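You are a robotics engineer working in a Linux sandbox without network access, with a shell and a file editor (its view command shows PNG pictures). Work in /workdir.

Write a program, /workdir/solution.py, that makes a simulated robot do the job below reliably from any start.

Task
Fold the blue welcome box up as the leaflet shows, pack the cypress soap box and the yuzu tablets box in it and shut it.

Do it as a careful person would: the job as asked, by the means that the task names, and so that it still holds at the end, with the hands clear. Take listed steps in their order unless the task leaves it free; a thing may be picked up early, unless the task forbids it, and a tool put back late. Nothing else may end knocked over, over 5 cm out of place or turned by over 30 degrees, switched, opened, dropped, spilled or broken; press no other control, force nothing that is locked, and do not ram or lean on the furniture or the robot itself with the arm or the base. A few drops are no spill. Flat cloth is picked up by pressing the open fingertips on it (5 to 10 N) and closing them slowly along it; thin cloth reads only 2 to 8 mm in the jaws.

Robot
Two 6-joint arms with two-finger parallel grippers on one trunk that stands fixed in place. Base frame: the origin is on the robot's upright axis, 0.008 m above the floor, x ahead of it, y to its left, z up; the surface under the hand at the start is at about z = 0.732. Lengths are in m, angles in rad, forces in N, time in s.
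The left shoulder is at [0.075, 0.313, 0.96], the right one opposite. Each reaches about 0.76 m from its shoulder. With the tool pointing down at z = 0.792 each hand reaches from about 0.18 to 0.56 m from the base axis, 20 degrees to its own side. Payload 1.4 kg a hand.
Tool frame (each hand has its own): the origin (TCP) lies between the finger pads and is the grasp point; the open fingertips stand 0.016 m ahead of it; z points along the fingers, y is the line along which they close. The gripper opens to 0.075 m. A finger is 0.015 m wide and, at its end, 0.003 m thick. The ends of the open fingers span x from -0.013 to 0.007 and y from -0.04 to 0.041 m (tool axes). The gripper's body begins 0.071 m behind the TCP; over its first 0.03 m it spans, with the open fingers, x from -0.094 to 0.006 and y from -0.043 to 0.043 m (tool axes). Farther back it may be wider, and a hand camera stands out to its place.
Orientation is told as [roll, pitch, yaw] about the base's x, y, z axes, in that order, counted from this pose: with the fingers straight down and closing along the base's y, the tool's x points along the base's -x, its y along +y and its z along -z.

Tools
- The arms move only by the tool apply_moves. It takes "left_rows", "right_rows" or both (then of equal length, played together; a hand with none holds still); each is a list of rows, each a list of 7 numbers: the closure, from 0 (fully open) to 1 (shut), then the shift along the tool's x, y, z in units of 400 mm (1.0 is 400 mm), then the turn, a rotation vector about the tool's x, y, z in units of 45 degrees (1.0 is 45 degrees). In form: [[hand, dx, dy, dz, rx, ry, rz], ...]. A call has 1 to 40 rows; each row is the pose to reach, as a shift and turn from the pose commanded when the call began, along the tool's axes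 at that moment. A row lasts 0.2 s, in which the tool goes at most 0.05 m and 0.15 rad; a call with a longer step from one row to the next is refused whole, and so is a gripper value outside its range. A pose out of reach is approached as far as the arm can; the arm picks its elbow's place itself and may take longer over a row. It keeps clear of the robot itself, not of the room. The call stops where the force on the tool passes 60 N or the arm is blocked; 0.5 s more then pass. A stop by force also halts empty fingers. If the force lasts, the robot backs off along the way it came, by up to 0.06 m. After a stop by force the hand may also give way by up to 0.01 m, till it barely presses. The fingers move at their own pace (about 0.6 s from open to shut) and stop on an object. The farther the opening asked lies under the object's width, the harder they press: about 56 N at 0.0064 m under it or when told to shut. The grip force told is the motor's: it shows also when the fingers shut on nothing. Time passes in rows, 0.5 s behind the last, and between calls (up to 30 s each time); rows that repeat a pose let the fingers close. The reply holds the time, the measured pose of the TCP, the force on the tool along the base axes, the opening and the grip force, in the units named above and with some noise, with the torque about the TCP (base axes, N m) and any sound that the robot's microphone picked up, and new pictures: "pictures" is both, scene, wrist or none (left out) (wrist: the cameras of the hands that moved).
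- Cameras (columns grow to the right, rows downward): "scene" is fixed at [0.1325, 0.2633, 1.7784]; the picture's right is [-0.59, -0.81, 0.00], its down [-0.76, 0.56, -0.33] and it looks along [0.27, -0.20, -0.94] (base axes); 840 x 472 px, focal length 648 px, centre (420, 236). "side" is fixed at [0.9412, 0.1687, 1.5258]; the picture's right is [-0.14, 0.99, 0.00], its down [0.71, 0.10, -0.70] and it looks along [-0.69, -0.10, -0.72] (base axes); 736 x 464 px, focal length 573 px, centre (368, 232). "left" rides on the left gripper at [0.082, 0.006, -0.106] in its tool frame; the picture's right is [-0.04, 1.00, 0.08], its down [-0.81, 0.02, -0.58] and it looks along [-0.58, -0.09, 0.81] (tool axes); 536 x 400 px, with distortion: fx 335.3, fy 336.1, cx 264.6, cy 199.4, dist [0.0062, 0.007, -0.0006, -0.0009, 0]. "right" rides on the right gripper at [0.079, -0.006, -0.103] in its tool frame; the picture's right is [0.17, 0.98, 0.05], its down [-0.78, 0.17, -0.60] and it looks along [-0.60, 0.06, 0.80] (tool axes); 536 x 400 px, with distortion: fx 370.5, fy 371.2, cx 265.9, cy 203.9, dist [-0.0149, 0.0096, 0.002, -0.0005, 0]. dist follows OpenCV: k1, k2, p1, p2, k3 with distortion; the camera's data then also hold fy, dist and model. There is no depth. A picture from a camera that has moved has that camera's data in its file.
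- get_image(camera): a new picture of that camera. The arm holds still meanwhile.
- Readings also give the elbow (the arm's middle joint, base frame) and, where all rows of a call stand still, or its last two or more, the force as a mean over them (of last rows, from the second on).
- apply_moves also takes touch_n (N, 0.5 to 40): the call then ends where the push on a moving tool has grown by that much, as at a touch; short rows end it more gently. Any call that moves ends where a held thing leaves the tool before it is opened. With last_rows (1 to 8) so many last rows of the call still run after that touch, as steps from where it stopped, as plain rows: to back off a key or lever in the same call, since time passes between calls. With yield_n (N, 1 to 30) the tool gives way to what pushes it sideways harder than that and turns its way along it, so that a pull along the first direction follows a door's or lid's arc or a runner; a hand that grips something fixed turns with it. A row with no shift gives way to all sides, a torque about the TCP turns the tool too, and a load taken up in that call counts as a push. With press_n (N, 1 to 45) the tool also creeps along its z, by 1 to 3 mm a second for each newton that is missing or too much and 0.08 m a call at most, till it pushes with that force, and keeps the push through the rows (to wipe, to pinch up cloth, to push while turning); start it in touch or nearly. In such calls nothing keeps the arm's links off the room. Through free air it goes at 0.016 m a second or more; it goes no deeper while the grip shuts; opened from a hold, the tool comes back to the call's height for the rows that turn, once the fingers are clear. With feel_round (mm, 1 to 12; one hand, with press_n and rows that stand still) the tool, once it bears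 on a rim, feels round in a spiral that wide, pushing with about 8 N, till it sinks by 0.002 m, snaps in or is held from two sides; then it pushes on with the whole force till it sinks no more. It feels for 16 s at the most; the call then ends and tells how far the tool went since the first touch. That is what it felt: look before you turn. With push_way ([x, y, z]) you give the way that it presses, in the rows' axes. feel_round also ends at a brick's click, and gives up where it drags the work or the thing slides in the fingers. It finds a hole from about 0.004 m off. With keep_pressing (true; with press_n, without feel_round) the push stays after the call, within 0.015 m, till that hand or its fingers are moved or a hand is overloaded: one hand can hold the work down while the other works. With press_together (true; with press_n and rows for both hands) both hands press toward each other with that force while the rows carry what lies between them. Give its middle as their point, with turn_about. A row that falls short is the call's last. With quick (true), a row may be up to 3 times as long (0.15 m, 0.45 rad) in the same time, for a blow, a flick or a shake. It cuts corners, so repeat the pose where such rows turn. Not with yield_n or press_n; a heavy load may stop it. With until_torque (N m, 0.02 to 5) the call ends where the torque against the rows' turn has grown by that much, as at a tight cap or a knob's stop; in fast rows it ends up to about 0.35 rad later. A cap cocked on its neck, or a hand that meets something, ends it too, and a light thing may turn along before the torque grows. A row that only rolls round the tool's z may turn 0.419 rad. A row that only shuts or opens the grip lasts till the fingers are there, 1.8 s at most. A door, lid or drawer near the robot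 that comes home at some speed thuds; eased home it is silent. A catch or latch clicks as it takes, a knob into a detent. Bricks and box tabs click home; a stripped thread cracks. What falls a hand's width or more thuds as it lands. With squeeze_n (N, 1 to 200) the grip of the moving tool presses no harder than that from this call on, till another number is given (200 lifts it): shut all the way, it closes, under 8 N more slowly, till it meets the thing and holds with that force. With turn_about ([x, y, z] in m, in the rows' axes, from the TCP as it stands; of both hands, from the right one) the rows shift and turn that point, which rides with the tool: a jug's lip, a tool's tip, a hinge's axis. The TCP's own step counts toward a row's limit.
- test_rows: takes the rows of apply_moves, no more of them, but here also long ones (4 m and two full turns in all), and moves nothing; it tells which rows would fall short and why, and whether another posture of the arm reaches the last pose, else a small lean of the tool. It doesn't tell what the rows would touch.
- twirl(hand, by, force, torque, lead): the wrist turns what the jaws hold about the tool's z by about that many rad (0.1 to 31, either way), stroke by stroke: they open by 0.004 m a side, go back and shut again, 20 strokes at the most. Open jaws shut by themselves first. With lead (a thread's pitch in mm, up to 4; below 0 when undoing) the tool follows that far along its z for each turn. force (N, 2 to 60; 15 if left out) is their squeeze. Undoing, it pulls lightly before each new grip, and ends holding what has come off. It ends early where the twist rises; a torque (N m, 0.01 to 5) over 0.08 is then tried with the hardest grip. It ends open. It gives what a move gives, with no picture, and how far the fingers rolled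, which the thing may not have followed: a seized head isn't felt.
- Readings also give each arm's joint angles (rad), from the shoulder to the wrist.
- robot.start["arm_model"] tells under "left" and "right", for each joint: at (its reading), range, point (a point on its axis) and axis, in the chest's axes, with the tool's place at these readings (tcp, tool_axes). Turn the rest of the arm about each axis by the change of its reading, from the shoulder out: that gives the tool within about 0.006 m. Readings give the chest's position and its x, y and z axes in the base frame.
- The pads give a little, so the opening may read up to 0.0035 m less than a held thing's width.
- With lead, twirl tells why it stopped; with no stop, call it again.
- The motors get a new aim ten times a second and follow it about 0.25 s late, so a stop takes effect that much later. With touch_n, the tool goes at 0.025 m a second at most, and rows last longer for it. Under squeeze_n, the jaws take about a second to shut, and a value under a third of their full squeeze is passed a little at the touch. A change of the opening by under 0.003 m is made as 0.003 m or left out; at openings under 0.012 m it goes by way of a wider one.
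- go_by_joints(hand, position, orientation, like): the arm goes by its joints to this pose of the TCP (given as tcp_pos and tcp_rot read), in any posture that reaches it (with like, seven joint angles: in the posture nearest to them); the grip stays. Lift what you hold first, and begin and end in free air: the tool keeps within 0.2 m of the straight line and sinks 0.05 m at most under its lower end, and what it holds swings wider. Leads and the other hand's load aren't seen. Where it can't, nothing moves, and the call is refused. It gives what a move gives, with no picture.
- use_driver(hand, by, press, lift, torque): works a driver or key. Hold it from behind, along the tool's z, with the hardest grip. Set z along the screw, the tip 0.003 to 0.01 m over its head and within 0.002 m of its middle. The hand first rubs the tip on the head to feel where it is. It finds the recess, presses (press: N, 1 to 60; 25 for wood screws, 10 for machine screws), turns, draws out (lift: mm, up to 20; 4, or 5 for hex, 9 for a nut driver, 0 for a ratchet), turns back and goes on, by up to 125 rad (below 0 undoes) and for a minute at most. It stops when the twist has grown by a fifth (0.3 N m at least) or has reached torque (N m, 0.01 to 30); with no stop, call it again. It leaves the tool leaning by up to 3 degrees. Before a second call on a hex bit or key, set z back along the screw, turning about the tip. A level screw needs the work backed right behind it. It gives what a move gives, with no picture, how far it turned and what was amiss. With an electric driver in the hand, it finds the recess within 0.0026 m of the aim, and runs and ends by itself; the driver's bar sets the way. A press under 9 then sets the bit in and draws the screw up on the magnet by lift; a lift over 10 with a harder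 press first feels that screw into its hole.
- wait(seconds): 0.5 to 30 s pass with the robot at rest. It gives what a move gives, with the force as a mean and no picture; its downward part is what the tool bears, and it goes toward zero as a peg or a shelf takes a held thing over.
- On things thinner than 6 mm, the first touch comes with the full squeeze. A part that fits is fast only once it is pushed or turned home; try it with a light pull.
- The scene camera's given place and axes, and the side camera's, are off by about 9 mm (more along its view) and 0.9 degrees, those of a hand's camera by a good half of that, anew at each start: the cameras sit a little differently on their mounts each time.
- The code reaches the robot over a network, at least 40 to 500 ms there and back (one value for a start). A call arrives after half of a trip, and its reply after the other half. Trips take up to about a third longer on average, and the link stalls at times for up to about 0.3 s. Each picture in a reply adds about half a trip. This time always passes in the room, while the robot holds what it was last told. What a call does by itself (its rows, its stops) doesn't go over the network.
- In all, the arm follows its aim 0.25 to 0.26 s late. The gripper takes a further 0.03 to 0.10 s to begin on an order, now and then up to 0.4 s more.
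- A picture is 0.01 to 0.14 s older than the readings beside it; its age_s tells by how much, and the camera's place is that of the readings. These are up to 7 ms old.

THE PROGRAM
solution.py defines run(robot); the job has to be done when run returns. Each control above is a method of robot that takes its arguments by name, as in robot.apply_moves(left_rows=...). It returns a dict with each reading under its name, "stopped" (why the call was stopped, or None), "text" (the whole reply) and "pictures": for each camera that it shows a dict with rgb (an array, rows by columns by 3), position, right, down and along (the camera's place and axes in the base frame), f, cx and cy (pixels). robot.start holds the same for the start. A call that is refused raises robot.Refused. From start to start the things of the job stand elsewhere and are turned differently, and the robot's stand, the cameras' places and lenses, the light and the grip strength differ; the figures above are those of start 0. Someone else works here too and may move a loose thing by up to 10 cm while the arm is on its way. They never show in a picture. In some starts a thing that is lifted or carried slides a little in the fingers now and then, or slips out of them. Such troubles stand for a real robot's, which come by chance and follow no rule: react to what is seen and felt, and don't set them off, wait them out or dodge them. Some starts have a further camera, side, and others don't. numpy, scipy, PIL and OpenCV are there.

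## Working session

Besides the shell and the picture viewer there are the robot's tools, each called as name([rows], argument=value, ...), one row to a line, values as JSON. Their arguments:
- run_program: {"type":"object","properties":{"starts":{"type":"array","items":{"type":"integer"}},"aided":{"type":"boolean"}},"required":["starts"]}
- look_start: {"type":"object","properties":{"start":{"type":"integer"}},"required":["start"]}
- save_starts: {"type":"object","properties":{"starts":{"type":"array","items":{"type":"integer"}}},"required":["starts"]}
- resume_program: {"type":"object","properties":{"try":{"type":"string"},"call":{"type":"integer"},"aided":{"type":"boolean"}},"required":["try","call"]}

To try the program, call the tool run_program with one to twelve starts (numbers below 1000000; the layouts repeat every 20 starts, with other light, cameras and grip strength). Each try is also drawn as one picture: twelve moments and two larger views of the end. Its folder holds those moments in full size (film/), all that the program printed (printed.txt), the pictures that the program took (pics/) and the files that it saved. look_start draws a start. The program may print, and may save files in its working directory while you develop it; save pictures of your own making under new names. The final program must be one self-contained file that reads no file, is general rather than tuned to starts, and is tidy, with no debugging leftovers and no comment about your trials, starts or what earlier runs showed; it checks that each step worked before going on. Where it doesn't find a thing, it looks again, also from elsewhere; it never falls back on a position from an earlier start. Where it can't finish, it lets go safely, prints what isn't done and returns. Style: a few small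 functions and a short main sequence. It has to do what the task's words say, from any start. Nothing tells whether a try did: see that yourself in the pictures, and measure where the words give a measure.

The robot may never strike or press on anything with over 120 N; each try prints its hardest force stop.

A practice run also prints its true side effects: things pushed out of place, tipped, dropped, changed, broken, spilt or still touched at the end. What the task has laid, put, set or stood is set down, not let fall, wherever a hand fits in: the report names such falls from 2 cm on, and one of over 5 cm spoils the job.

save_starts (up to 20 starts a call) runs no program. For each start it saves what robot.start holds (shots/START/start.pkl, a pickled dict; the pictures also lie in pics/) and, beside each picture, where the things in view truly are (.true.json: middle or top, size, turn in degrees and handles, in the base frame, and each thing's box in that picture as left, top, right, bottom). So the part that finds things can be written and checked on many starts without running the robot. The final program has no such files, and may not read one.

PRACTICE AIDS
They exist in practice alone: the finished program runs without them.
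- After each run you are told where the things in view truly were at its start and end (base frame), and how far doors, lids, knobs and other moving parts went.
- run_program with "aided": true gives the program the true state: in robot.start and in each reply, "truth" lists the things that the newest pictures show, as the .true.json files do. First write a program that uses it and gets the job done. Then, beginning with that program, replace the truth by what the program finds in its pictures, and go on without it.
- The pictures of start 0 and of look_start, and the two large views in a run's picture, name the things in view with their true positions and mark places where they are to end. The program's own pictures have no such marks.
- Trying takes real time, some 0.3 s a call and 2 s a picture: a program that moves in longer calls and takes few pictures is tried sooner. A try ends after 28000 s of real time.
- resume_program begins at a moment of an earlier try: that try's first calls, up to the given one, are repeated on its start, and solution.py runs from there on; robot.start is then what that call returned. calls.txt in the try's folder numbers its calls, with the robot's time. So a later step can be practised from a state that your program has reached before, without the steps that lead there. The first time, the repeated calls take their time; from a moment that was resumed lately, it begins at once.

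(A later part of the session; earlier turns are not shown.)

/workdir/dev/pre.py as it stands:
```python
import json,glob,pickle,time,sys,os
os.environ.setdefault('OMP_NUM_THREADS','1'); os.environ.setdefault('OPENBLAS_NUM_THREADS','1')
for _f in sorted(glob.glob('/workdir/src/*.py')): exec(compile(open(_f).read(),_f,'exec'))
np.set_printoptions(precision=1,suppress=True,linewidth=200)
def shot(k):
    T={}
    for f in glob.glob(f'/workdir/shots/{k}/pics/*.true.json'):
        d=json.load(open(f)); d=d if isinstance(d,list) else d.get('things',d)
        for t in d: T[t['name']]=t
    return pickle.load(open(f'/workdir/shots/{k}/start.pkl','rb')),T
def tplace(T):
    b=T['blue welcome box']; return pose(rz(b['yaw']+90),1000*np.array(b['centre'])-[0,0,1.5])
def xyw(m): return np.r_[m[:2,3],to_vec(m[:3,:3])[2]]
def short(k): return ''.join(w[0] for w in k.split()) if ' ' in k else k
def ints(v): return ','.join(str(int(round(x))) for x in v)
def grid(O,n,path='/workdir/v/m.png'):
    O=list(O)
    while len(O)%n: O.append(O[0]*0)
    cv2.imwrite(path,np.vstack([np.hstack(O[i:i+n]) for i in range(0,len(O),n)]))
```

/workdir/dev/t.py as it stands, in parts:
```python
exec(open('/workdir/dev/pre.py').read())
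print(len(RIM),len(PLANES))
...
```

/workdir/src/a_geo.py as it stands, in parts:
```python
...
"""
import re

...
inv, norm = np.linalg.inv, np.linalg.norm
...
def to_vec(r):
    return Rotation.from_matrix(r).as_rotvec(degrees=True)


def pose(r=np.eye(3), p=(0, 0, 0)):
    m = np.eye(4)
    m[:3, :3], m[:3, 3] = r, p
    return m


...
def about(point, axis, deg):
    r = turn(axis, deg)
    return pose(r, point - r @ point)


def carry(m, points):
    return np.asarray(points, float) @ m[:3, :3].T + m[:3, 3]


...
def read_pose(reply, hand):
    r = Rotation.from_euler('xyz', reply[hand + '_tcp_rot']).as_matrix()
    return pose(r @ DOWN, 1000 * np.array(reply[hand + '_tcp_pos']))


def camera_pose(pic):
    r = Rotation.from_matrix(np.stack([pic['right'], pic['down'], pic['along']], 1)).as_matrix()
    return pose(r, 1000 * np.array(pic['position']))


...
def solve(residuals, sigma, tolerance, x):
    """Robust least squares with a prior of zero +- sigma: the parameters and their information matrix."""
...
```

```bash
cd /workdir && cat dev/steps.py
```

```text
CORNER = (6.5, 0, 0)
PARK = at(0, 230, 170, out=20, width=OPEN)


def move(r, hand, way, **k):
    return r.go(**{hand: way}, **k)


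def hold(r, hand, x, y, out=35, force=14, width=60, back=0):
    k = dict(out=out, width=width, spot=CORNER, back=back)
    move(r, hand, [at(x, y + 50, 110, **k), at(x, y, 14, **k)], squeeze_n=200)
    move(r, hand, [at(x, y, CARD, **k), at(x, y, CARD, push=(0, 0, -force), **k)], step=6, tag='hold')


def let_go(r, hand):
    move(r, hand, [r.here(hand), r.here(hand, (0, 0, 15)), r.here(hand, (0, 40, 100))], step=25)


def pry(r, hand, foot, way, span, top=35, back=0., squeeze=22, press=32):
    def p(tilt, z, width, force=0., shut=False):
        m, effort = at(*foot, z, yaw=-90 * abs(way[0]), back=back + way[0] * tilt, out=-way[1] * tilt, width=width,
                       spot=(6.5 * (back > 0), -sum(way) * width / 2, 0), push=(0, 0, -force))
        return m, effort * (.4 if shut else 1, 1, 1, 1)
    wide, level = span + 4, -np.degrees(CARD / span)
    move(r, hand, [p(level, 100, wide), p(level, 12, wide)], squeeze_n=200)
    move(r, hand, [p(level, CARD, wide), p(level, CARD, wide, press)], step=4)
    move(r, hand, p(level, CARD, span, press, True), hold=3, tag='shut', squeeze_n=squeeze)
    move(r, hand, [p(t, CARD, span - t * t / 200 * abs(way[0]), press, True) for t in np.linspace(5, top, 7)], hold=5, tag='tilt')
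    move(r, hand, [p(12, CARD, span - 1, press * .6, True), p(12, CARD, wide, 8), p(12, CARD, wide, 2), p(12, CARD, wide), p(12, 20, wide), p(0, 110, wide)], tag='off')


def fold_back(r, hand, tops):
    def p(a, f=1.5):
        r = np.interp(a, (20, 90, 130, 170), (146, 145, 132, 130))
        return at(51.5 + r * cos(a), 98, r * sin(a) - np.interp(a, (20, 90, 130), (15, 15, 0)), out=50, push=(-f * sin(a), 0, f * cos(a)))
    hold(r, OTHER[hand], 0, 170, 40, 30, OPEN)
    r.locate()
    move(r, hand, [at(170, 170, 130, out=50), at(202, 105, 80, out=50), at(202, 98, 30, out=50)], tag='behind', squeeze_n=200)
    was = 20
    for top in tops:
        move(r, hand, [p(a) for a in np.arange(top, was - 1, -8)[::-1]], hold=25, tag=f'push{top}'); was = top
    move(r, hand, [p(a, 0) for a in np.arange(top, 65, -10)], tag='back')
    move(r, hand, [at(120, 200, 140, out=50), PARK], tag='off')


def fold_front(r, hand, tops):
    k = dict(out=25, spot=CORNER)
    def p(a, f=4):
        r = np.interp(a, (20, 90, 130), (58, 58, 48))
        return at(-51.5 - r * cos(a), 25, r * sin(a) - np.interp(a, (20, 40, 90, 130), (15, 8, 8, 0)), push=(f * sin(max(a, 90)), 0, min(0, f * cos(a))), **k)
    def h(a, f=4):
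        return at(0, 170, CARD, out=40, width=OPEN, spot=CORNER, push=(-f * sin(max(a, 90)), 0, -30))
    r.locate()
    move(r, hand, [at(-110, 100, 120, **k), at(-116, 25, 50, **k), at(-116, 25, 3, **k)], tag='before')
    was = 20
    for top in tops:
        A = np.arange(top, was - 1, -10)[::-1]; was = top
        r.go(**{hand: [p(a) for a in A], OTHER[hand]: [h(a) for a in A]}, tag=f'push{top}')
    move(r, hand, at(-13, 25, 34, push=(6, 0, -10), **k), hold=25, tag='press')
    r.go(**{hand: [p(a, 0) for a in np.arange(top, 85, -15)] + [at(-80, 25, 45, **k)], OTHER[hand]: h(0, 0)}, tag='back')
    move(r, hand, [at(-80, 60, 110, **k), PARK], tag='off')


def slide(r, goal):
    way = lambda z, f=0: at(0, 135, z, out=38, width=50, spot=CORNER, push=(0, 0, -f))
    r.go([way(80), way(14)], [way(80), way(14)])
    r.go(way(CARD, 4), way(CARD, 4), step=6)
    r.frame = goal
    r.go(way(CARD, 4), way(CARD, 4), step=10)
    r.go([way(15), way(80)], [way(15), way(80)], step=15, tag='slid')


def wall_way(s, a, force=3., reach=46.):
    return at(s * (51.5 + reach * cos(a) + 3 * sin(a)), 25, 1.5 + reach * sin(a) - 1.5 * cos(a), out=25, spot=CORNER,
              push=(-s * force * sin(a), 0, force * cos(a)))


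def press_wall(r, hand, s, force=34):
    def h(f):
        return at(0, 170, CARD, out=40, width=OPEN, spot=CORNER, push=(s * f, 0, -30))
    k = dict(out=25, spot=CORNER)
    way = [at(150, 200, 120, **k), at(150, 130, 45, **k), at(150, 25, 45, **k)] if s > 0 else [at(-85, 60, 110, **k), at(-85, 25, 45, **k)]
    move(r, hand, way, squeeze_n=200, tag='behind')
    arc = np.arange(115 if s > 0 else 75, 136, 10)
    r.go(**{hand: [wall_way(s, a) for a in arc], OTHER[hand]: h(3)}, tag='135')
    r.go(**{hand: [wall_way(s, 140, 12), wall_way(s, 148, force)], OTHER[hand]: h(4)}, hold=25, tag='press', pictures='scene')
    r.go(**{hand: [wall_way(s, 135)] + [wall_way(s, a, 0) for a in arc[::-1]] + way[::-1], OTHER[hand]: h(0)}, tag='off', pictures='scene')


def ear_way(name, wall, e, force=0.):
    s = 1 if name == 'back' else -1
    m = panel_poses({name: wall, f'left {name} ear': e})[f'left {name} ear']
    return at(*carry(m, (s * 68, 126, -3)) + (0, 0, 1.5), yaw=85, out=22, back=np.interp(e, (0, 150), (25, 30 if s > 0 else -15)),
              push=force * (m[:3, 2] if e < 90 else np.array([0, -1., 0])))


def fold_ear(r, hand, name, top=152):
    r.locate()
    wall = r.folds()[name]
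    first = ear_way(name, wall, -35)
    move(r, hand, [shifted(first, 0, 80, 100), shifted(first, 0, 35, 20), first], squeeze_n=200, tag='at')
    move(r, hand, [ear_way(name, wall, e, 2) for e in np.arange(-15, 91, 15)], tag='90')
    move(r, hand, [ear_way(name, wall, e, 2) for e in np.linspace(105, top, 4)], hold=15, tag='top')
    move(r, hand, [ear_way(name, wall, e) for e in (130, 110, 90, 70)], tag='back')
    move(r, hand, r.here(hand, (0, 60, 60)))


def shifted(way, *shift):
    return pose(p=shift) @ way[0], way[1]


GRIP = [45, 25, 30]


def grip_way(x=-53., z=25., width=0., force=0.):
    return at(x, GRIP[0], z - 25 + GRIP[1], out=GRIP[2], width=width, push=(0, 0, -force))


def grip_front(r, hand):
    x = -51.5 - 45 * cos(r.folds()['front'])
    move(r, hand, [shifted(grip_way(x, width=30), 0, 50, 90), grip_way(x, width=30)], squeeze_n=200)
    move(r, hand, grip_way(x), hold=3, squeeze_n=30)
    move(r, hand, grip_way(force=10), tag='grip', pictures='scene')


def right_back(r, hand):
    k = dict(out=25, spot=CORNER)
    way = [at(150, 200, 120, **k), at(150, 130, 45, **k), at(150, 50, 45, **k)]
    move(r, hand, way + [at(75, 50, 45, **k)], tag='back', pictures='scene', squeeze_n=200)
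    move(r, hand, way[::-1] + [PARK], tag='off', pictures='scene')


def lift_way(a, force=0.):
    m = panel_poses({'left outer': a})['left outer']
    width = np.interp(a, (35, 85), (0, 68))
    return at(*carry(m, (-30, 214.6, -1.5)) + (0, 0, 1.5), yaw=0, lean=18, out=min(45, 100 - a), width=width,
              spot=(6.5, -5.5 - width / 2, -22), push=force * (m[:3, 2] - (a < 55) * m[:3, 1]))


def roll_way(fold, width=68.):
    m = panel_poses({'left outer': 90, 'left top': min(88, .85 * fold), 'left inner': fold - min(88, .85 * fold)})['left inner']
    return at(*carry(m, (-30, 158.1 + 38, -2)) + (0, 0, 1.5), yaw=0, lean=18, out=np.interp(fold, (0, 60), (10, 0)), width=width,
              spot=(6.5, -width / 2, 0), push=2.5 * m[:3, 2])


def roll_side(r, hand):
    def p(z, w, f=0, y=96):
        return at(-28, y - w / 2, z, yaw=0, lean=18, width=w, spot=(6.5, 0, 0), push=(0, 0, -f))
    first = lift_way(11)
    r.go(**{OTHER[hand]: grip_way(z=55), hand: [shifted(first, 0, 40, 80), shifted(first, 0, 40, 0)]}, tag='lifted', pictures='scene')
    move(r, hand, first, tag='under', squeeze_n=200)
    r.go(**{OTHER[hand]: [grip_way(), grip_way(force=14)], hand: [lift_way(15, 1), lift_way(25, 1)]}, tag='25', pictures='scene')
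    move(r, hand, [lift_way(a, 1) for a in (35, 45, 55, 65, 75, 85, 90)], tag='90', pictures='scene')
    move(r, hand, [roll_way(f) for f in range(15, 91, 15)], tag='90,90', pictures='wrist')
    move(r, hand, [roll_way(f) for f in (105, 120)], tag='90,120', pictures='wrist')
    move(r, hand, [roll_way(f, w) for f, w in np.linspace((120, 62), (135, 37), 5)], tag='90,135', pictures='wrist')
    move(r, hand, [p(20, 31, 3), p(4, 31, 5)], hold=3, tag='b')
    m, e = p(4, 12, 1); e[0] = 0
    move(r, hand, (m, e), hold=10, squeeze_n=40, tag='pinch', pictures='wrist')
    move(r, hand, [p(6, 30, 0, 105), p(90, 30, 0, 105), at(-40, 200, 130, yaw=0), PARK], squeeze_n=200, tag='open', pictures='scene')


def free_front(r, hand):
    move(r, hand, grip_way(), hold=2)
    move(r, hand, [grip_way(-58, width=20)] * 3 + [shifted(grip_way(-58, width=20), 0, 20, 25), shifted(grip_way(-58, width=20), -30, 140, 70), PARK], squeeze_n=200)


def seat(r, hand):
    def p(z, f=0):
        return at(-10, 89, z, back=15, push=(0, 0, -f))
    move(r, hand, [shifted(p(110), -20, 60, 0), p(95), p(70)], squeeze_n=200)
    for f in (18,):
        move(r, hand, [p(61, f)], step=6, hold=3, tag=f'seat{f}', pictures='wrist')
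    move(r, hand, [p(61), p(100), shifted(p(110), -20, 60, 0), PARK], tag='off', pictures='scene')


BUILT = {'front': 89, 'back': 89, **{f'{h} {p}': 90 for h in HANDS for p in ('front ear', 'back ear', 'outer', 'top', 'inner')}}


def on(panel, folds, way):
    m = pose(p=(0, 0, 1.5)) @ panel_poses(dict(BUILT, **folds))[panel]
    return m @ way[0], np.r_[way[1][0], m[:3, :3] @ way[1][1:]]


def pushed(way, *push):
    return way[0], way[1] + (0, *push)


def wing_way(w, force=0.):
    m = pose(p=(0, 0, 1.5)) @ panel_poses(dict(BUILT, **{'left wing': w}))['left wing']
    x, y, z = carry(m, (163, np.interp(w, (60, 130), (125, 120)), -2.5))
    width = np.interp(w, (90, 135), (60, 55.5 - x))
    return at(x, y, z, out=60, width=width, spot=(-5, -width / 2, 0), push=force * m[:3, 2])


def fold_wing(r, hand, top=165):
    first = wing_way(-25)
    move(r, hand, [shifted(first, -30, 90, 30), shifted(first, 0, 40, 15), first], squeeze_n=200, tag='at')
    move(r, hand, [wing_way(w, 5) for w in (0, 15, 30, 45)], tag='45', pictures='scene')
    move(r, hand, [wing_way(w, f) for w, f in ((60, 4.5), (75, 4), (90, 3.5))], tag='90', pictures='scene')
    move(r, hand, [wing_way(w, f) for w, f in ((105, 3), (120, 3), (135, 2))], tag='135', pictures='scene')
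    move(r, hand, [wing_way(150, 1), wing_way(top)], hold=20, tag='top', pictures='scene')
    move(r, hand, [wing_way(w) for w in (145, 130, 115, 100, 80)], tag='back')
    move(r, hand, [shifted(wing_way(80), 0, 60, 20), PARK], tag='off', pictures='scene')


def tuck_way(t, reach=22., width=0., force=0., lid=0.):
    return pushed(on('tuck', {'tuck': t, 'lid': lid}, at(209 + reach, 30, 0, back=-90, out=20, width=width)), 0, 0, -force)


def fold_tuck(r, hand, top=95):
    move(r, hand, [shifted(tuck_way(0, 40, 50), 0, 120, 10), tuck_way(0, 40, 50), tuck_way(0, 22, 50)], squeeze_n=200, tag='at')
    move(r, hand, tuck_way(0, 22, 16), hold=2)
    move(r, hand, tuck_way(0), hold=3, squeeze_n=30, tag='grip', pictures='scene')
    move(r, hand, [tuck_way(t, lid=-t / 7.5) for t in np.linspace(10, top, 8)], hold=20, tag='top', pictures='scene')
    move(r, hand, [tuck_way(t, lid=-(t - 58) / 2.9) for t in np.linspace(top, 58, 4)] + [tuck_way(58)], tag='back', pictures='scene')
    move(r, hand, [tuck_way(58, width=30)] * 3 + [tuck_way(58, 70, 30), tuck_way(20, 70, 30)], squeeze_n=200, tag='off', pictures='scene')


def ridge_way(lid, tuck, slack=0., down=0., ahead=0., reach=40.):
    """The open jaws astride the fold between lid and tuck flap, a fingertip on each."""
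    near = carry(panel_poses({'tuck': tuck})['tuck'], (209 + reach, 25, -1.5))
    tilt = np.interp(lid, (0, 25), (np.interp(tuck, (60, 110), (-5, 5)), 30))
    width = (near[2] + 1.5) / cos(tilt) + slack
    return pushed(on('lid', {'lid': lid}, at(*near, out=20, back=-89 - tilt, width=width, spot=(6.5, -width / 2, 0))), ahead, 0, -down)


def pinch_tuck(r, hand, top=157):
    move(r, hand, [ridge_way(0, 30, 35)], squeeze_n=200, tag='at')
    move(r, hand, [ridge_way(0, t, 12, 5, 1) for t in (60, 75, 90)], tag='t90', pictures='scene')
    move(r, hand, [ridge_way(0, t, s, 6, 2) for t, s in ((105, 8), (120, 4))], tag='t120', pictures='scene')
    move(r, hand, [ridge_way(0, t, 0, 3) for t in (135, 150, top)], hold=20, tag='top', pictures='scene')


def lid_way(lid, width, tilt, force=0.):
    m = pose(p=(0, 0, 1.5)) @ panel_poses(dict(BUILT, lid=lid))['lid']
    return at(*carry(m, (109.5 + 66, 25, -2)), out=20, back=tilt, width=width, spot=(6.5, width / 2, 0), push=force * m[:3, 2])


def follow(r, hand, ways, drag=0., **k):
    for last, way in zip(ways, ways[1:]):
        along = (way[0] - last[0])[:3, 3]; along /= norm(along)
        move(r, hand, pushed(way, *drag * along), **k)
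        drag = np.clip(drag + .2 * (way[0] - r.own(hand, r.arms[hand].tip()))[:3, 3] @ along, 0, 9)
        print('   drag', round(drag, 1))
    return drag


def close_lid(r, hand, t0=105, t1=113):
    way = lambda a: ridge_way(a, np.interp(a, (28, 48), (t0, t1)), down=np.interp(a, (0, 28, 60), (5, 4, 2.5)), reach=36)
    move(r, hand, [ridge_way(0, 30, 35)], squeeze_n=200, tag='at')
    move(r, hand, [ridge_way(0, t, 12, 5, 1, 36) for t in (60, 75, 90)] + [way(4)], tag='t90', pictures='scene')
    drag = follow(r, hand, [way(a) for a in (4, 12, 20, 28)], 0.5, tag='a', pictures='scene')
    free_front(r, OTHER[hand]); r.show('free', OTHER[hand])
    follow(r, hand, [way(a) for a in (28, 38, 48, 56, 63, 68)], drag / 2, tag='b', pictures='both')
    move(r, hand, [lid_way(71, 46, 18, 3), lid_way(74, 65, 5, 3)], tag='75', pictures='scene')
    move(r, hand, [lid_way(82, 65, 0, 4), lid_way(90, 65, 0, 5)], tag='90', pictures='scene')
    move(r, hand, [lid_way(90, 65, 0, 12)], hold=30, tag='press', pictures='scene')
    move(r, hand, [lid_way(90, 65, 0), shifted(lid_way(90, 65, 0), 0, 0, 15)], step=4, tag='up', pictures='scene')
    move(r, hand, [shifted(lid_way(90, 65, 0), 0, 0, 80), PARK], tag='off', pictures='scene')
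    for _ in range(3):
        r.show('w', 'scene'); print(r.folds()['lid'], r.folds()['tuck']); r.note(r.robot.wait(seconds=15))


def reachable(r, hand, way):
    arm = r.arms[hand]
    goal = r.frame @ (way[0] if hand == 'left' else MIRROR @ way[0] @ MIRROR)
    q, miss = arm.solve(goal, np.zeros(3), np.array([0., 40, 80, 50, 90, 0]))
    return min(np.min(q - arm.chain.range[:, 0]), np.min(arm.chain.range[:, 1] - q)) - 10 * miss, q


def pack(r, hand, name, floor):
    t = r.truth[name]; size = 1000 * np.array(t['size']); box = r.frame
    item = r.W @ pose(rz(t['yaw']), 1000 * np.array(t['centre'])); item[2, 3] = 0
    r.frame = item
    c = [(min(12, min(reachable(r, hand, at(0, 0, z, yaw=yaw, lean=lean, out=out))[0] for z in (5, 120))) - abs(lean) / 10 - abs(out) / 3, yaw, lean, out) for yaw in (0, 180) for lean in (0, 10, 20, 30) for out in (0, -8, 8, -16, 16)]
    s, yaw, lean, out = max(c); print(name, max(c))
    p = lambda z, w: at(0, 0, z, yaw=yaw, lean=lean, out=out, width=w)
    r.frame = box; move(r, hand, at(0, 260, 170, yaw=0, width=OPEN)); r.frame = item
    move(r, hand, [p(120, OPEN), p(40, OPEN), p(5, OPEN)], squeeze_n=200, tag='down')
    move(r, hand, p(5, 0), hold=6, squeeze_n=12, tag='grip')
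    move(r, hand, p(120, 0), tag='up', pictures='wrist')
    r.frame = box; move(r, hand, at(0, 260, 130, yaw=0, lean=lean))
    w = 1000 * r.reply[hand + '_gripper_width']
    q = lambda y, z, w=0: at(-3, y, z, lean=lean, width=w)
    move(r, hand, [q(200, 100), shifted(q(0, 100), -8, 0, 0), q(0, 70)], tag='over', pictures='wrist')
    move(r, hand, q(0, floor + 7), step=12, tag='in', pictures='wrist')
    move(r, hand, q(0, floor + 7, w + 7), hold=4, tag='open', squeeze_n=200, pictures='wrist')
    move(r, hand, [q(0, 80, w + 7), q(150, 120, w + 7), PARK], tag='off', pictures='scene')
    t = r.truth[name]; print(name, (inv(box) @ r.W @ np.r_[1000 * np.array(t['centre']), 1]), t['yaw'], t['tilt'])
    return floor + size[2]
```

```bash
cd /workdir && cat dev/mkcal.py dev/e4.py; echo ----; cat dev/mont.py dev/crop.py dev/lg.py; echo; ls runs | tr '\n' ' '; cat dev/e1.py | head -60
```

```text
__name__='x'
exec(open('/workdir/dev/fit0.py').read()); exec(open('/workdir/dev/rig.py').read())
D=pickle.load(open('/workdir/dev/cal.pkl','rb'))
OUT={}
for run in('005_start9','005_start18'):
  for h in HANDS:
    S=[d for d in D if d['run']==run and d['h']==h and np.median(abs(d['r']))<.3 and d['good'].sum()>70]
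    A=Arm(S[0]['start'],h); K=A.chain; C=inv(read_pose(S[0]['e'],h))@camera_pose(S[0]['pic'])
    for d in S:
        d['q']=read_joints(K,d['e'],h); d['q']+=A.bend(d['q'])
        cov=inv(d['H'])*.8**2+np.diag([.3]*3+[.08]*3)**2; d['W']=np.linalg.cholesky(inv(cov)).T
    def res(x,tool=False):
        o=[]
        for d in S:
            M=inv(d['B']@nudge(x[6:12]))@K.forward(d['q']+x[:6]); Cc=C@nudge(x[12:18]); e=inv(M)@d['cam']@inv(Cc) if tool else inv(d['cam'])@M@Cc
            e=np.r_[e[:3,3],to_vec(e[:3,:3])]; o.append(e if tool else d['W']@e)
        return np.ravel(o)
    sg=np.r_[[2]*6,[8]*3,[1]*3,3,3,6,[.5]*3]; x=np.zeros(18)
    for it in range(4):
        r=res(x); J=np.stack([(res(x+.01*e)-r)/.01 for e in np.eye(18)],1); w=1/(1+(r/3)**2) if it>1 else r*0+1
        x-=np.linalg.solve(J.T@(J*w[:,None])+np.diag(sg**-2.),J.T@(w*r)+x/sg**2)
    print(run,h,res(x,True).reshape(-1,6).std(0))
    OUT[run,h]=dict(off=x[:6],base=inv(d['B']@nudge(x[6:12])@pose(p=[0,0,-1.5])),mount=C@nudge(x[12:18]),W=inv(d['B']@pose(p=[0,0,-1.5])))
pickle.dump(OUT,open('/workdir/dev/cal0.pkl','wb'))

def run(robot):
    r=Dev(robot,'005_start9','041',191)
    try:
        GRIP[:]=48,44,50
        r.locate()
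        close_lid(r,'right')
    finally: r.save()
----
import sys,pickle,numpy as np,cv2
# usage: mont.py run [cams] [from] [to] [cols] [scale]
run=sys.argv[1]; cams=sys.argv[2].split(',') if len(sys.argv)>2 else ['left','right','scene','side']
a=int(sys.argv[3]) if len(sys.argv)>3 else 0; b=int(sys.argv[4]) if len(sys.argv)>4 else 999
cols=int(sys.argv[5]) if len(sys.argv)>5 else 4; w=int(sys.argv[6]) if len(sys.argv)>6 else 480
import glob
run=glob.glob(f'/workdir/runs/{run}_*')[0]
L=pickle.load(open(run+'/log.pkl','rb')); I=[]
for i,e in enumerate(L):
    for c,p in e['pictures'].items():
        if c in cams and i>0:
            im=p['rgb'][:,:,::-1].copy(); h=w*3//4
            s=min(w/im.shape[1],h/im.shape[0]); im=cv2.resize(im,None,fx=s,fy=s,interpolation=cv2.INTER_AREA if s<1 else cv2.INTER_CUBIC)
            im=(255*(im/255.)**0.7).astype(np.uint8)
            o=np.zeros((h,w,3),np.uint8); o[:im.shape[0],:im.shape[1]]=im[:h,:w]
            cv2.putText(o,f'{len(I)}:{i} {c} {e["tag"]}',(3,16),0,.5,(0,255,255),1); I.append(o)
print(len(I)); I=I[a:b]
while len(I)%cols: I.append(I[0]*0)
cv2.imwrite('/workdir/v/m.png',np.vstack([np.hstack(I[i:i+cols]) for i in range(0,len(I),cols)]))
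import sys,glob,pickle,cv2,numpy as np
# crop.py RUN i,j,.. x0,y0,x1,y1 scale cols
L=pickle.load(open(sorted(glob.glob(f'/workdir/runs/{sys.argv[1]}*'))[0]+'/log.pkl','rb')); x0,y0,x1,y1=eval(sys.argv[3]); s=float(sys.argv[4]); n=int(sys.argv[5]); O=[]
for i in eval(sys.argv[2]+','):
    for c,p in L[i]['pictures'].items():
        o=np.zeros((y1-y0,x1-x0,3),np.uint8); a=p['rgb'][y0:y1,x0:x1,::-1]; o[:a.shape[0],:a.shape[1]]=255*(a/255.)**.65
        o=cv2.resize(o,None,fx=s,fy=s,interpolation=cv2.INTER_CUBIC); cv2.putText(o,f"{i} {L[i]['tag']}",(3,14),0,.5,(0,0,255),1); O.append(o)
while len(O)%n: O.append(O[0]*0)
cv2.imwrite('/workdir/v/m.png',np.vstack([np.hstack(O[i:i+n]) for i in range(0,len(O),n)]))
import sys,glob,pickle
L=pickle.load(open(sorted(glob.glob(f'/workdir/runs/{sys.argv[1]}*'))[0]+'/log.pkl','rb'))
def short(k): return ''.join(w[0] for w in k.split()) if ' ' in k else k
K=sys.argv[3].split(',')
for i in eval(f'list({sys.argv[2]})'):
    e=L[i]; fr={t['name'] for t in e.get('truth') or []}
    print(i,e['tag'],' '.join(f'{short(k)}={v:.1f}' for k,v in e['tfolds'].items() if short(k) in K),len(fr),'blue welcome box front wall' in fr)

003_start9 004_start9 005_start18 005_start9 006_start9 007_start9 008_start9 009_start9 010_start9 011_start9 012_start9 013_start9 014_start9 015_start9 016_start9 017_start9 018_start9 019_start9 020_start9 021_start9 022_start9 023_start9 024_start9 025_start9 026_start9 027_start9 028_start9 029_start9 030_start9 031_start9 032_start9 033_start9 034_start9 035_start9 036_start9 037_start9 038_start9 039_start9 040_start9 041_start9 042_start9 043_start9 044_start9 045_start9 def run(robot):
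    b=Bot(robot); t=time.time()
    try:
        o=b.move(left=T(R0,[.33,.25,1.0]),right=T(R0,[.33,-.16,.84]))
        o=b.move(left=T(axes([0,-.81,-.58],[0,.58,-.81]),[.33,.04,.91])); print(o['text'],time.time()-t)
        for g,ys in((0.,(-85,-45,0,45,90,135)),(1.,(135,90,45,0,-45,-85)),(.5,(-85,0))):
            for yaw in ys:
                R=Rz(yaw)@R0
                o=b.move(right=(T(R,np.array([.33,-.13,.80])+R@[.02,0,0]),g),hold=2)
                b.pic('left',f'g{g} {yaw}')
        for yaw in (0,90):
            R=Rz(yaw)@R0
            o=b.move(left=T(axes([0,-.81,-.58],[0,.58,-.81]),[.33,.22,1.05]),right=(T(R,np.array([.33,-.16,.80])+R@[.02,0,0]),1.),hold=2)
            b.pic('left',f'far {yaw}')
    finally: b.save()
```

```bash
cd /workdir && cat dev/view.py dev/opt.py dev/chk.py; cat shots/9/pics/000_scene.true.json | head -c 2500
```

```text
import sys,glob
for f in('geo','boxm','rig','dbg'): exec(open(f'/workdir/dev/{f}.py').read())
from scipy.spatial import ConvexHull
def boxp(x,y,z): return np.array([(a,b,c) for a in x for b in y for c in z],float)
def cyl(a,b,r):
    a,b=np.array(a,float),np.array(b,float); d=(b-a)/norm(b-a); u=np.cross(d,[.3,.5,.81]); u/=norm(u); v=np.cross(d,u)
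    return np.array([e+r*(u*np.cos(t)+v*np.sin(t)) for e in(a,b) for t in np.arange(10)*np.pi/5])
def hand_parts(w):
    P=[]
    for s in(1,-1):
        sec=[(0,-5,1.7),(26,-31,6),(45,-50,14.5),(54,-62,18.5),(66,-90,23.7),(82,-90,23.7)]
        for a,b in zip(sec,sec[1:]): P.append(np.vstack([boxp((x,6.5),(s*w/2,s*(w/2+t)),(-h,)) for h,x,t in(a,b)]))
    return P+[boxp((-94,6),(-41,41),(-84,-104)),cyl((-44,0,-104),(-44,0,-215),29),boxp((-20,90),(-4,4),(-131,-139)),boxp((75,105),(-18,18),(-118,-150))]
def arm_parts(arm,q,w):
    tip=arm.tip(q); _,p,ax=arm.chain.joints(q+arm.offsets); p=carry(arm.base,p); a=arm.base[:3,:3]@ax[4]; c=carry(tip,(-44,0,-186)); a=a*np.sign(a@(p[4]-c))
    return [carry(tip,x) for x in hand_parts(w)]+[cyl(c+30*a,c+92*a,31),cyl(c,p[3],28),cyl(p[3],p[2],28)]
def box_parts(B,folds):
    M=panel_poses(folds)
    return {k:carry(B@pose(p=(0,0,1.5))@M[k],np.vstack([v[3]+[0,0,1.5],v[3]-[0,0,1.5]])) for k,v in PANELS.items()}
def draw(parts,az,el,size=(400,330),sc=.95,ctr=(10,0,85),text=''):
    R=(rz(az)@ry(el)); d,r,u=R[:,0],-R[:,1],R[:,2]; W,H=size
    im=np.full((H,W,3),235,np.uint8); zb=np.full((H,W),1e9)
    for pts,col in parts:
        q=np.stack([(pts-ctr)@r*sc+W/2,H/2-(pts-ctr)@u*sc,(pts-ctr)@d],1); h=ConvexHull(q)
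        for tri,eq in zip(h.simplices,h.equations):
            if eq[2]>-1e-3: continue
            t=q[tri,:2]; x0,y0=np.maximum(t.min(0).astype(int),0); x1,y1=np.minimum(t.max(0).astype(int)+2,(W,H))
            if x1<=x0 or y1<=y0: continue
            m=np.zeros((y1-y0,x1-x0),np.uint8); cv2.fillConvexPoly(m,np.round((t-(x0,y0))*16).astype(np.int32),1,shift=4)
            X,Y=np.meshgrid(np.arange(x0,x1),np.arange(y0,y1)); z=np.clip(-(eq[0]*X+eq[1]*Y+eq[3])/eq[2],q[tri,2].min(),q[tri,2].max()); m=(m>0)&(z<zb[y0:y1,x0:x1])
            zb[y0:y1,x0:x1][m]=z[m]; im[y0:y1,x0:x1][m]=np.array(col)*(.62+.38*(eq[:3]@[-.4,-.6,-.69]))
    e=np.abs(cv2.Laplacian(np.minimum(zb,2000),cv2.CV_64F))>8; im[e]=im[e]*.55
    cv2.putText(im,text,(3,14),0,.45,(0,0,200),1); return im
def scene(arms,qs,ws,B,folds,F=np.eye(4)):
    P=[(carry(inv(F),x),(120,230,150) if h=='left' else (140,170,255)) for h in HANDS for x in arm_parts(arms[h],qs[h],ws[h])]
    for k,x in box_parts(B,folds).items(): P.append((carry(inv(F),x),(255,210,120) if 'ear' in k or 'wing' in k or k=='tuck' else (255,150,90)))
    return P
VIEWS={'o':(35,30),'p':(-35,30),'f':(0,1),'s':(90,1),'t':(0,89),'l':(-90,1),'b':(150,30)}
if __name__=='__main__':
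    run=sorted(glob.glob(f'/workdir/runs/{sys.argv[1]}*'))[0]; L=pickle.load(open(run+'/log.pkl','rb')); vs=sys.argv[3] if len(sys.argv)>3 else 'os'
    sc=float(sys.argv[4]) if len(sys.argv)>4 else .95; ctr=eval(sys.argv[5]) if len(sys.argv)>5 else (10,0,85)
    O=[]
    for i in map(int,sys.argv[2].split(',')):
        e=L[i]; arms={h:Arm(L[0],h) for h in HANDS}
        for h in HANDS: arms[h].offsets,arms[h].base=e['cal'][h][:2]
        P=scene(arms,e['qs'],e['ws'],e['tbox'],e['tfolds'],e['frame'])
        O+=[draw(P,*VIEWS[v],sc=sc,ctr=ctr,text=f"{i} {e['tag']}") for v in vs]
    n=3 if len(vs)==3 else 4
    while len(O)%n and len(O)>n: O.append(O[0]*0)
    cv2.imwrite('/workdir/v/m.png',np.vstack([np.hstack(O[i:i+n]) for i in range(0,len(O),n)]))
exec(open('/workdir/dev/chk.py').read())
import functools
def surf(x,d):
    h=ConvexHull(x); O=[]
    for t in h.simplices:
        a,b,c=x[t]; n=int(max(norm(a-b),norm(b-c),norm(a-c))/d)+1
        O+=[a+(b-a)*i/n+(c-a)*j/n for i in range(n+1) for j in range(n+1-i)]
    O=np.array(O); _,i=np.unique((O/d*1.3).round(),axis=0,return_index=True); return np.vstack([x,O[i]])
@functools.lru_cache(None)
def hand_cloud(w):
    H=hand_parts(w); return np.vstack([surf(h,4 if i<10 else 9) for i,h in enumerate(H)])
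EQ={k:ConvexHull(v[3][:,:2]).equations for k,v in PANELS.items()}
def pdist(pts,M,k):
    p=carry(inv(pose(p=(0,0,1.5))@M[k]),pts); a=(p[:,:2]@EQ[k][:,:2].T+EQ[k][:,2]).max(1); b=np.abs(p[:,2])-1.5
    return np.where((a<0)&(b<0),np.maximum(a,b),np.hypot(np.maximum(a,0),np.maximum(b,0)))
A0=Arm(S0,'left')
def tube(a,b,r):
    d=(b-a)/norm(b-a); u=np.cross(d,[.3,.5,.81]); u/=norm(u); v=np.cross(d,u); t=np.arange(16)*np.pi/8; ring=np.outer(np.cos(t),u)+np.outer(np.sin(t),v)
    return np.vstack([p+r*ring for p in np.linspace(a,b,int(norm(b-a)/10)+2)]+[b+r/2*ring,b[None]])
def score(way,folds,touch=(),x=365,free=18,zone=30,soft=()):
    """dict of margins (mm): clearances may shrink toward the tip"""
    m,e=way; C=hand_cloud(round(e[0])); pts=carry(m,C); M=panel_poses(folds); h=-C[:,2]; o={}
    A0.base=pose(p=(-x,0,-740)); q,miss=A0.solve(m,np.zeros(3),Q0); qc,_=A0.solve(m,e[1:],q)
    _,p,ax=A0.chain.joints(q); p=carry(A0.base,p); c=carry(m,(-44,0,-186)); a=ax[4]*np.sign(ax[4]@(p[4]-c))
    X=np.vstack([tube(c+30*a,c+92*a,31),tube(c,p[3],28),tube(p[3],p[2],28)]); pts=np.vstack([pts,X]); h=np.r_[h,np.full(len(X),200)]
    for k in PANELS:
        if k in soft: continue
        d=pdist(pts,M,k); d=np.where(d<=0,d*5-5,d)
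        o[short(k)]=(d[h>zone]+6).min() if k in touch else (d+np.clip(8-h/4,0,8)).min()
    o['low']=pts[h>66,2].min()-25
    mc=A0.base@A0.chain.forward(qc)@pose(p=(0,0,TIP))
    for n,pt,rad in(('beam',(-44,0,-94),79),('beamc',(90,0,-134),55)):
        o[n]=min(np.hypot(c[0]-145,max(0,c[2]-880,800-c[2]))-rad for s in(0,.33,.67,1) for c in [carry(between(m,mc,s),pt)+(x,0,740)])
    o['ik']=2*min(np.minimum(k-A0.chain.range[:,0],A0.chain.range[:,1]-k).min() for k in(q,qc))-miss-4
    return o
A0.base=pose(p=(-365,0,-740)); Q0=A0.solve(at(0,150,100,yaw=0)[0],np.zeros(3),A0.q)[0]
def worst(o,n=3): return ' '.join(f'{k}={v:.0f}' for k,v in sorted(o.items(),key=lambda t:t[1])[:n])
def best(f,grid,n=5):
    import itertools
    R=[(min(o.values()),g,o) for g in itertools.product(*grid) for o in [f(*g)]]; R.sort(key=lambda t:-t[0])
    return R
__name__='x'
exec(open('/workdir/dev/view.py').read()); exec(open('/workdir/dev/steps.py').read())
S0=pickle.load(open('/workdir/runs/017_start9/log.pkl','rb'))[0]
def cloud(x):
    h=ConvexHull(x); E={tuple(sorted((t[i],t[(i+1)%3]))) for t in h.simplices for i in range(3)}
    return np.vstack([np.linspace(x[a],x[b],int(norm(x[a]-x[b])/2)+2) for a,b in E]),h.equations
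def dist(a,b):
    return min((p[0]@q[1][:,:3].T+q[1][:,3]).max(1).min() for p,q in((a,b),(b,a)))
PN=['tip']+['fing']*4+['tip']+['fing']*4+['plate','neck','brk','cam','j5','l4','fore']
def check(way,folds,x=365,lim=5,name='',pic=None):
    a=Arm(S0,'left'); a.base=pose(p=(-x,0,-740)); m,e=way
    q,miss=a.solve(m,np.zeros(3),a.solve(at(0,150,100)[0],np.zeros(3),a.q)[0]); H=arm_parts(a,q,e[0]); B=box_parts(np.eye(4),folds); C=[cloud(h) for h in H]; o=[]
    for k,b in B.items():
        cb=cloud(b); d=[dist(c,cb) if norm(h.mean(0)-b.mean(0))<230 else 99 for h,c in zip(H,C)]
        if min(d)<lim: o.append(f'{short(k)}/{PN[np.argmin(d)]} {min(d):.0f}')
    z=[h[:,2].min() for h in H[10:]]; c=carry(m,(-44,0,-94))+(x,0,740); bd=np.hypot(c[0]-145,max(0,c[2]-880))
    print(name,' '.join(o),f'| low {PN[10+np.argmin(z)]} {min(z):.0f}' if min(z)<25 else '',f'| beam {bd:.0f}' if bd<90 else '',f'| MISS {miss:.0f} q {ints(q)}' if miss>.5 else f'| q {ints(q)}' if np.minimum(q-a.chain.range[:,0],a.chain.range[:,1]-q).min()<6 else '')
    if pic is not None: pic.append([(h,(120,230,150)) for h in H]+[(b,(255,210,120) if 'ear' in k or 'wing' in k or k=='tuck' else (255,150,90)) for k,b in B.items()])
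def sheet(P,vs='os',**k):
    cv2.imwrite('/workdir/v/m.png',np.vstack([np.hstack([draw(p,*VIEWS[v],**k) for p in P]) for v in vs]))
{"time_s": 0.0, "things": [{"name": "blue welcome box", "centre": [0.345, 0.054, 0.749], "size": [0.186, 0.103, 0.003], "yaw": -93.0, "tilt": 0, "foot_top_z": [0.748, 0.751], "box": [376, 225, 468, 309]}, {"name": "cypress soap box", "centre": [0.515, -0.247, 0.757], "size": [0.073, 0.048, 0.019], "yaw": 140.0, "tilt": 0, "foot_top_z": [0.748, 0.767], "box": [555, 258, 594, 289]}, {"name": "blue welcome box inside", "top": [0.349, 0.054, 0.751], "size": [0.142, 0.076], "yaw": -93.0}, {"name": "yuzu tablets box", "centre": [0.573, 0.34, 0.756], "size": [0.095, 0.048, 0.016], "yaw": 129.0, "tilt": 0, "foot_top_z": [0.748, 0.764], "box": [351, 111, 393, 136]}, {"name": "blue welcome box left inner wall", "centre": [0.356, 0.24, 0.749], "handles": [[0.357, 0.261, 0.749]], "moves": "turns", "axis": [1.0, -0.06, 0.0], "pivot": [0.355, 0.212, 0.749], "now": -0.0, "shut_open": [90.0, 0.0], "box": [335, 198, 379, 243]}, {"name": "blue welcome box right inner wall", "centre": [0.334, -0.132, 0.749], "handles": [[0.333, -0.153, 0.749]], "moves": "turns", "axis": [-1.0, 0.06, 0.0], "pivot": [0.336, -0.104, 0.749], "now": -0.0, "shut_open": [90.0, 0.0], "box": [467, 289, 511, 338]}, {"name": "blue welcome box left wall top", "centre": [0.354, 0.208, 0.749], "moves": "turns", "axis": [1.0, -0.06, 0.0], "pivot": [0.354, 0.205, 0.749], "now": -0.0, "shut_open": [90.0, 0.0], "box": [354, 210, 381, 245]}, {"name": "blue welcome box right wall top", "centre": [0.336, -0.101, 0.749], "moves": "turns", "axis": [-1.0, 0.06, 0.0], "pivot": [0.336, -0.097, 0.749], "now": -0.0, "shut_open": [90.0, 0.0], "box": [465, 288, 491, 325]}, {"name": "blue welcome box left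 front ear", "centre": [0.273, 0.171, 0.749], "handles": [[0.278, 0.187, 0.749]], "moves": "turns", "axis": [1.0, -0.06, 0.0], "pivot": [0.269, 0.148, 0.749], "now": -0.0, "shut_open": [90.0, 0.0], "box": [350, 252, 376, 281]}, {"name": "blue welcome box left outer wall", "centre": [0.352, 0.176, 0.749], "moves": "turns", "axis": [1.0, -0.06, 0.0], "pivot": [0.351, 0.147, 0.749], "now": -0.0, "shut_open": [90.0, 0.0], "box": [355, 210, 402, 261]}, {"name": "blue welcome box right outer wall", "centre": [0.338, -0.068, 0.749], "moves": "turns", "axis": [-1.0, 0.06, 0.0], "pivot": [0.34, -0.039, 0.749], "now": -0.0, "shut_open": [90.0, 0.0], "box": [442, 272, 490, 325]}, {"name": "blue welcome box right front ear", "centre": [0.26, -0.054, 0.749], "handles": [[0.263, -0.071, 0.749]], "moves": "turns", "axis": [-1.0, 0.06, 0
```

View /workdir/start0/pics/000_scene.png

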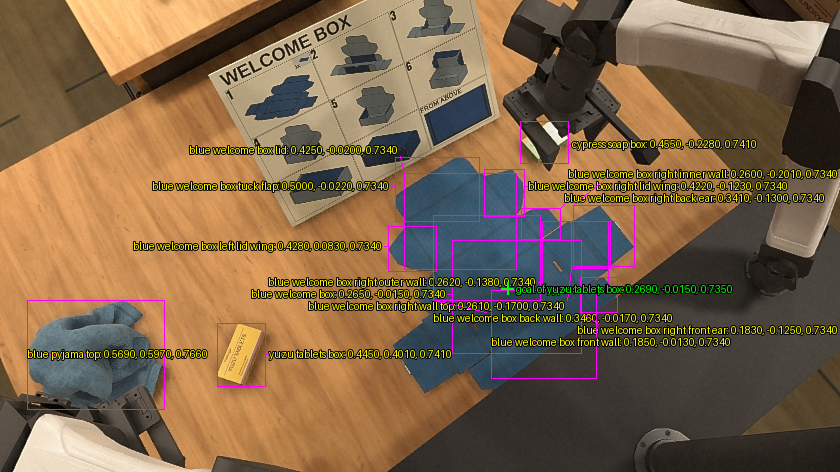

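```bash
cd /workdir && cat > src/d_arm.py <<'EOF'


# ---------------------------------------------------------------- the arms

TIP = 16.3
OPEN = 75.
MIRROR = np.diag([1., -1., 1., 1.])
JOINTS = [0, 1, 3, 4, 5, 6]
MASSES = np.array([.1, 1.47, .98, .47, .4, .65])  # kg, of the link behind each joint
SAG = np.array([0, .05, .05, .35, .1, 0])  # degrees per N m that the joints' readings miss
PLAY = np.array([0, 0, 0, .12, .1, 0])
STIFFNESS = np.array([80, 80, 80, 30, 15, 15])  # N m per rad
ERRORS = np.array([2] * 6 + [15] * 3 + [1] * 3 + [3, 3, 6] + [.5] * 3)  # of the joints, the base and the camera's mount


class Trouble(Exception):
    """A step has gone wrong."""


class Arm:
    """An arm's kinematics, its calibration and what it was last told."""

    def __init__(self, start, hand):
        model, chest = start['arm_model'][hand], np.array(start['chest position'])
        self.zero, self.range = (np.degrees(model[k])[JOINTS] for k in ('at', 'range'))
        self.points = 1000 * (np.array(model['point'])[JOINTS] + chest)
        self.axes = np.array([a / norm(a) for a in np.array(model['axis'])[JOINTS]])
        self.tool = pose(Rotation.from_matrix(np.array(model['tool_axes']).T).as_matrix(), 1000 * (model['tcp'] + chest))
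        self.hand, self.offsets, self.base, self.mount = hand, np.zeros(6), np.eye(4), np.eye(4)
        self.read(start)
        self.settle(self.width)

    def read(self, reply):
        rounded = np.degrees(reply[self.hand + '_joint angles'])[JOINTS]
        self.q = self.inverse(read_pose(reply, self.hand), rounded)[0]
        self.width = 1000 * reply[self.hand + '_gripper_width']

    def settle(self, width):
        """Takes the measured pose as the commanded one, as the robot does after a stop."""
        self.told = Row(self.q, self.forward(self.q)[0], self.tip(), np.r_[width, 0, 0, 0])

    def forward(self, q):
        """The tool's pose, and a point and the axis of each joint."""
        m, points, axes = np.eye(4), [], []
        for point, axis, deg in zip(self.points, self.axes, q - self.zero):
            m = m @ about(point, axis, deg)
            points.append(carry(m, point))
            axes.append(m[:3, :3] @ axis)
        return m @ self.tool, np.array(points), np.array(axes)

    def inverse(self, goal, q):
        """The joint angles near q for a pose of the tool, and by how much they miss it."""
        for _ in range(30):
            m, points, axes = self.forward(q)
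            miss = np.r_[goal[:3, 3] - m[:3, 3], 3 * to_vec(goal[:3, :3] @ m[:3, :3].T)]
            if norm(miss) < .02:
                break
            j = np.vstack([np.radians(np.cross(axes, m[:3, 3] - points)).T, 3 * axes.T])
            step = np.linalg.solve(j.T @ j + 1e-3 * np.eye(6), j.T @ miss)
            q = np.clip(q + step * min(1, 25 / np.abs(step).max()), *self.range.T)
        return q, norm(miss)

    def bend(self, q):
        """How far the joints give under the arm's own weight, beyond their readings."""
        tool, p, axes = self.forward(q)
        middles = np.array([p[1], *(p[1:4] + p[2:5]) / 2, p[5], carry(tool, (-44, 0, -85))])
        load = np.array([np.cross(MASSES[j:] @ (middles[j:] - p[j]), (0, 0, -.00981)) @ axes[j] for j in range(6)])
        return SAG * load + PLAY * np.tanh(load / .03)

    def tip(self):
        """The true pose of the point between the fingertips."""
        return self.base @ self.forward(self.q + self.offsets + self.bend(self.q))[0] @ pose(p=(0, 0, TIP))

    def bracket(self, pic):
        """The camera's pose on the tool, as its data give it."""
        return inv(self.forward(self.q)[0]) @ camera_pose(pic)

    def camera(self, pic):
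        return self.tip() @ pose(p=(0, 0, -TIP)) @ self.bracket(pic) @ self.mount

    def command(self, tip, push, q):
        """The joint angles to ask for so that the tip is at that pose and pushes with that force, and the miss."""
        tip = inv(self.base) @ tip
        true, miss = self.inverse(tip @ pose(p=(0, 0, -TIP)), q + self.offsets)
        _, points, axes = self.forward(true)
        torques = np.cross(axes, tip[:3, 3] - points) @ (push @ self.base[:3, :3]) / 1000
        return true - self.offsets - self.bend(true - self.offsets) + torques * (np.degrees(1 / STIFFNESS) + SAG), miss

    def room(self, tip):
        """The margin that a pose of the tip leaves to the joints' limits and to the stand's beam."""
        q, miss = self.command(tip, np.zeros(3), np.array([0., 40, 80, 50, 90, 0]))
        parts = carry(self.forward(q)[0], [(-44, 0, -78), (90, 0, -118)])
        beam = np.hypot(parts[:, 0] - 145, np.maximum(parts[:, 2] - 880, 0)) - (79, 55)
        return min(*(q - self.range[:, 0]), *(self.range[:, 1] - q), *beam) - miss
EOF
sed -i 's/^import re$/import re\nfrom collections import namedtuple/' src/a_geo.py
python3 - <<'EOF'
import re
s=open('/workdir/src/d_arm.py').read()
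s=s.replace('''

class Trouble''','''Row = namedtuple('Row', 'q tool tip effort')


class Trouble''',1)
open('/workdir/src/d_arm.py','w').write(s)
exec(open('/workdir/dev/pre.py').read())
for k in range(20):
    S,T=shot(k); p=S['pictures']['scene']
    print(k,ints(1000*np.array(p['position'])),p['rgb'].shape[:2],round(p['f']),'L',ints(read_pose(S,'left')[:3,3]),'R',ints(read_pose(S,'right')[:3,3]),'box',ints(xyw(tplace(T))),[ (n[:6],ints([*1000*np.array(t['centre'][:2]),t.get('yaw',0)])) for n,t in T.items() if 'welcome box' not in n and 'centre' in t])
EOF
```

```text
0 132,263,1778 (472, 840) 648 L 310,546,945 R 362,-156,944 box 265,-15,-2 [('cypres', '455,-228,-89'), ('yuzu t', '445,401,-53'), ('blue p', '569,597,0')]
1 230,54,1856 (472, 840) 490 L 370,465,944 R 273,-578,945 box 379,-88,-15 [('cypres', '518,-433,79'), ('yuzu t', '606,207,-7'), ('blue p', '740,499,0')]
2 178,-214,1780 (472, 840) 648 L 312,117,944 R 331,-524,945 box 424,-14,35 [('cypres', '575,-233,-16'), ('yuzu t', '501,308,144')]
3 146,146,1742 (472, 840) 598 L 220,502,1020 R 266,-59,985 box 312,87,4 [('cypres', '396,-213,151'), ('yuzu t', '488,367,-16')]
4 180,-64,1817 (472, 840) 535 L 286,426,958 R 293,-160,1018 box 308,-63,-21 [('cypres', '447,-425,-121'), ('yuzu t', '563,277,-95')]
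5 73,-159,1828 (472, 840) 648 L 299,147,982 R 353,-485,949 box 271,55,-17 [('cypres', '454,-253,-10'), ('yuzu t', '531,332,-165')]
6 187,-204,1791 (472, 840) 462 L 273,351,984 R 315,-351,948 box 290,174,8 [('cypres', '439,-124,-144'), ('yuzu t', '399,504,149')]
7 163,-298,1749 (472, 840) 613 L 318,104,975 R 246,-481,1002 box 351,-49,-35 [('cypres', '482,-322,-16'), ('yuzu t', '414,289,-123')]
8 24,187,1767 (472, 840) 648 L 291,566,953 R 314,-110,989 box 337,84,-32 [('cypres', '466,-296,-92'), ('yuzu t', '549,358,-83')]
9 219,-21,1844 (472, 840) 482 L 243,488,1004 R 278,-437,957 box 345,54,-3 [('cypres', '515,-247,140'), ('yuzu t', '573,340,129')]
10 210,173,1813 (472, 840) 366 L 209,513,999 R 299,-402,948 box 394,130,-5 [('cypres', '581,-92,88'), ('yuzu t', '560,368,99')]
11 60,-123,1805 (472, 840) 648 L 343,407,946 R 397,-402,944 box 294,115,5 [('cypres', '473,-88,67'), ('yuzu t', '372,489,26')]
12 83,97,1719 (472, 840) 540 L 397,300,942 R 323,-81,942 box 267,41,-28 [('cypres', '454,-223,-158'), ('yuzu t', '462,354,130')]
13 12,-10,1727 (472, 840) 621 L 297,407,955 R 311,-244,1005 box 252,-98,-14 [('cypres', '363,-357,154'), ('yuzu t', '539,209,-139')]
14 342,-185,1887 (472, 840) 413 L 267,454,997 R 319,-537,947 box 429,-57,-44 [('cypres', '505,-312,-115'), ('yuzu t', '601,391,-64')]
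15 84,-36,1814 (472, 840) 598 L 322,226,943 R 375,-449,942 box 337,101,24 [('cypres', '565,-192,124'), ('yuzu t', '494,434,10')]
16 220,25,1801 (472, 840) 643 L 314,110,955 R 244,-487,974 box 377,-97,8 [('cypres', '551,-262,-16'), ('yuzu t', '511,309,84')]
17 104,86,1772 (472, 840) 544 L 319,102,953 R 297,-557,954 box 319,-67,-11 [('cypres', '576,-334,0'), ('yuzu t', '492,277,167')]
18 145,-74,1808 (472, 840) 646 L 312,117,953 R 267,-452,1010 box 359,-20,-15 [('cypres', '588,-226,120'), ('yuzu t', '354,377,50')]
19 260,-157,1730 (472, 840) 513 L 265,63,1005 R 294,-263,1015 box 393,-129,1 [('cypres', '512,-379,177'), ('yuzu t', '454,212,118')]
```

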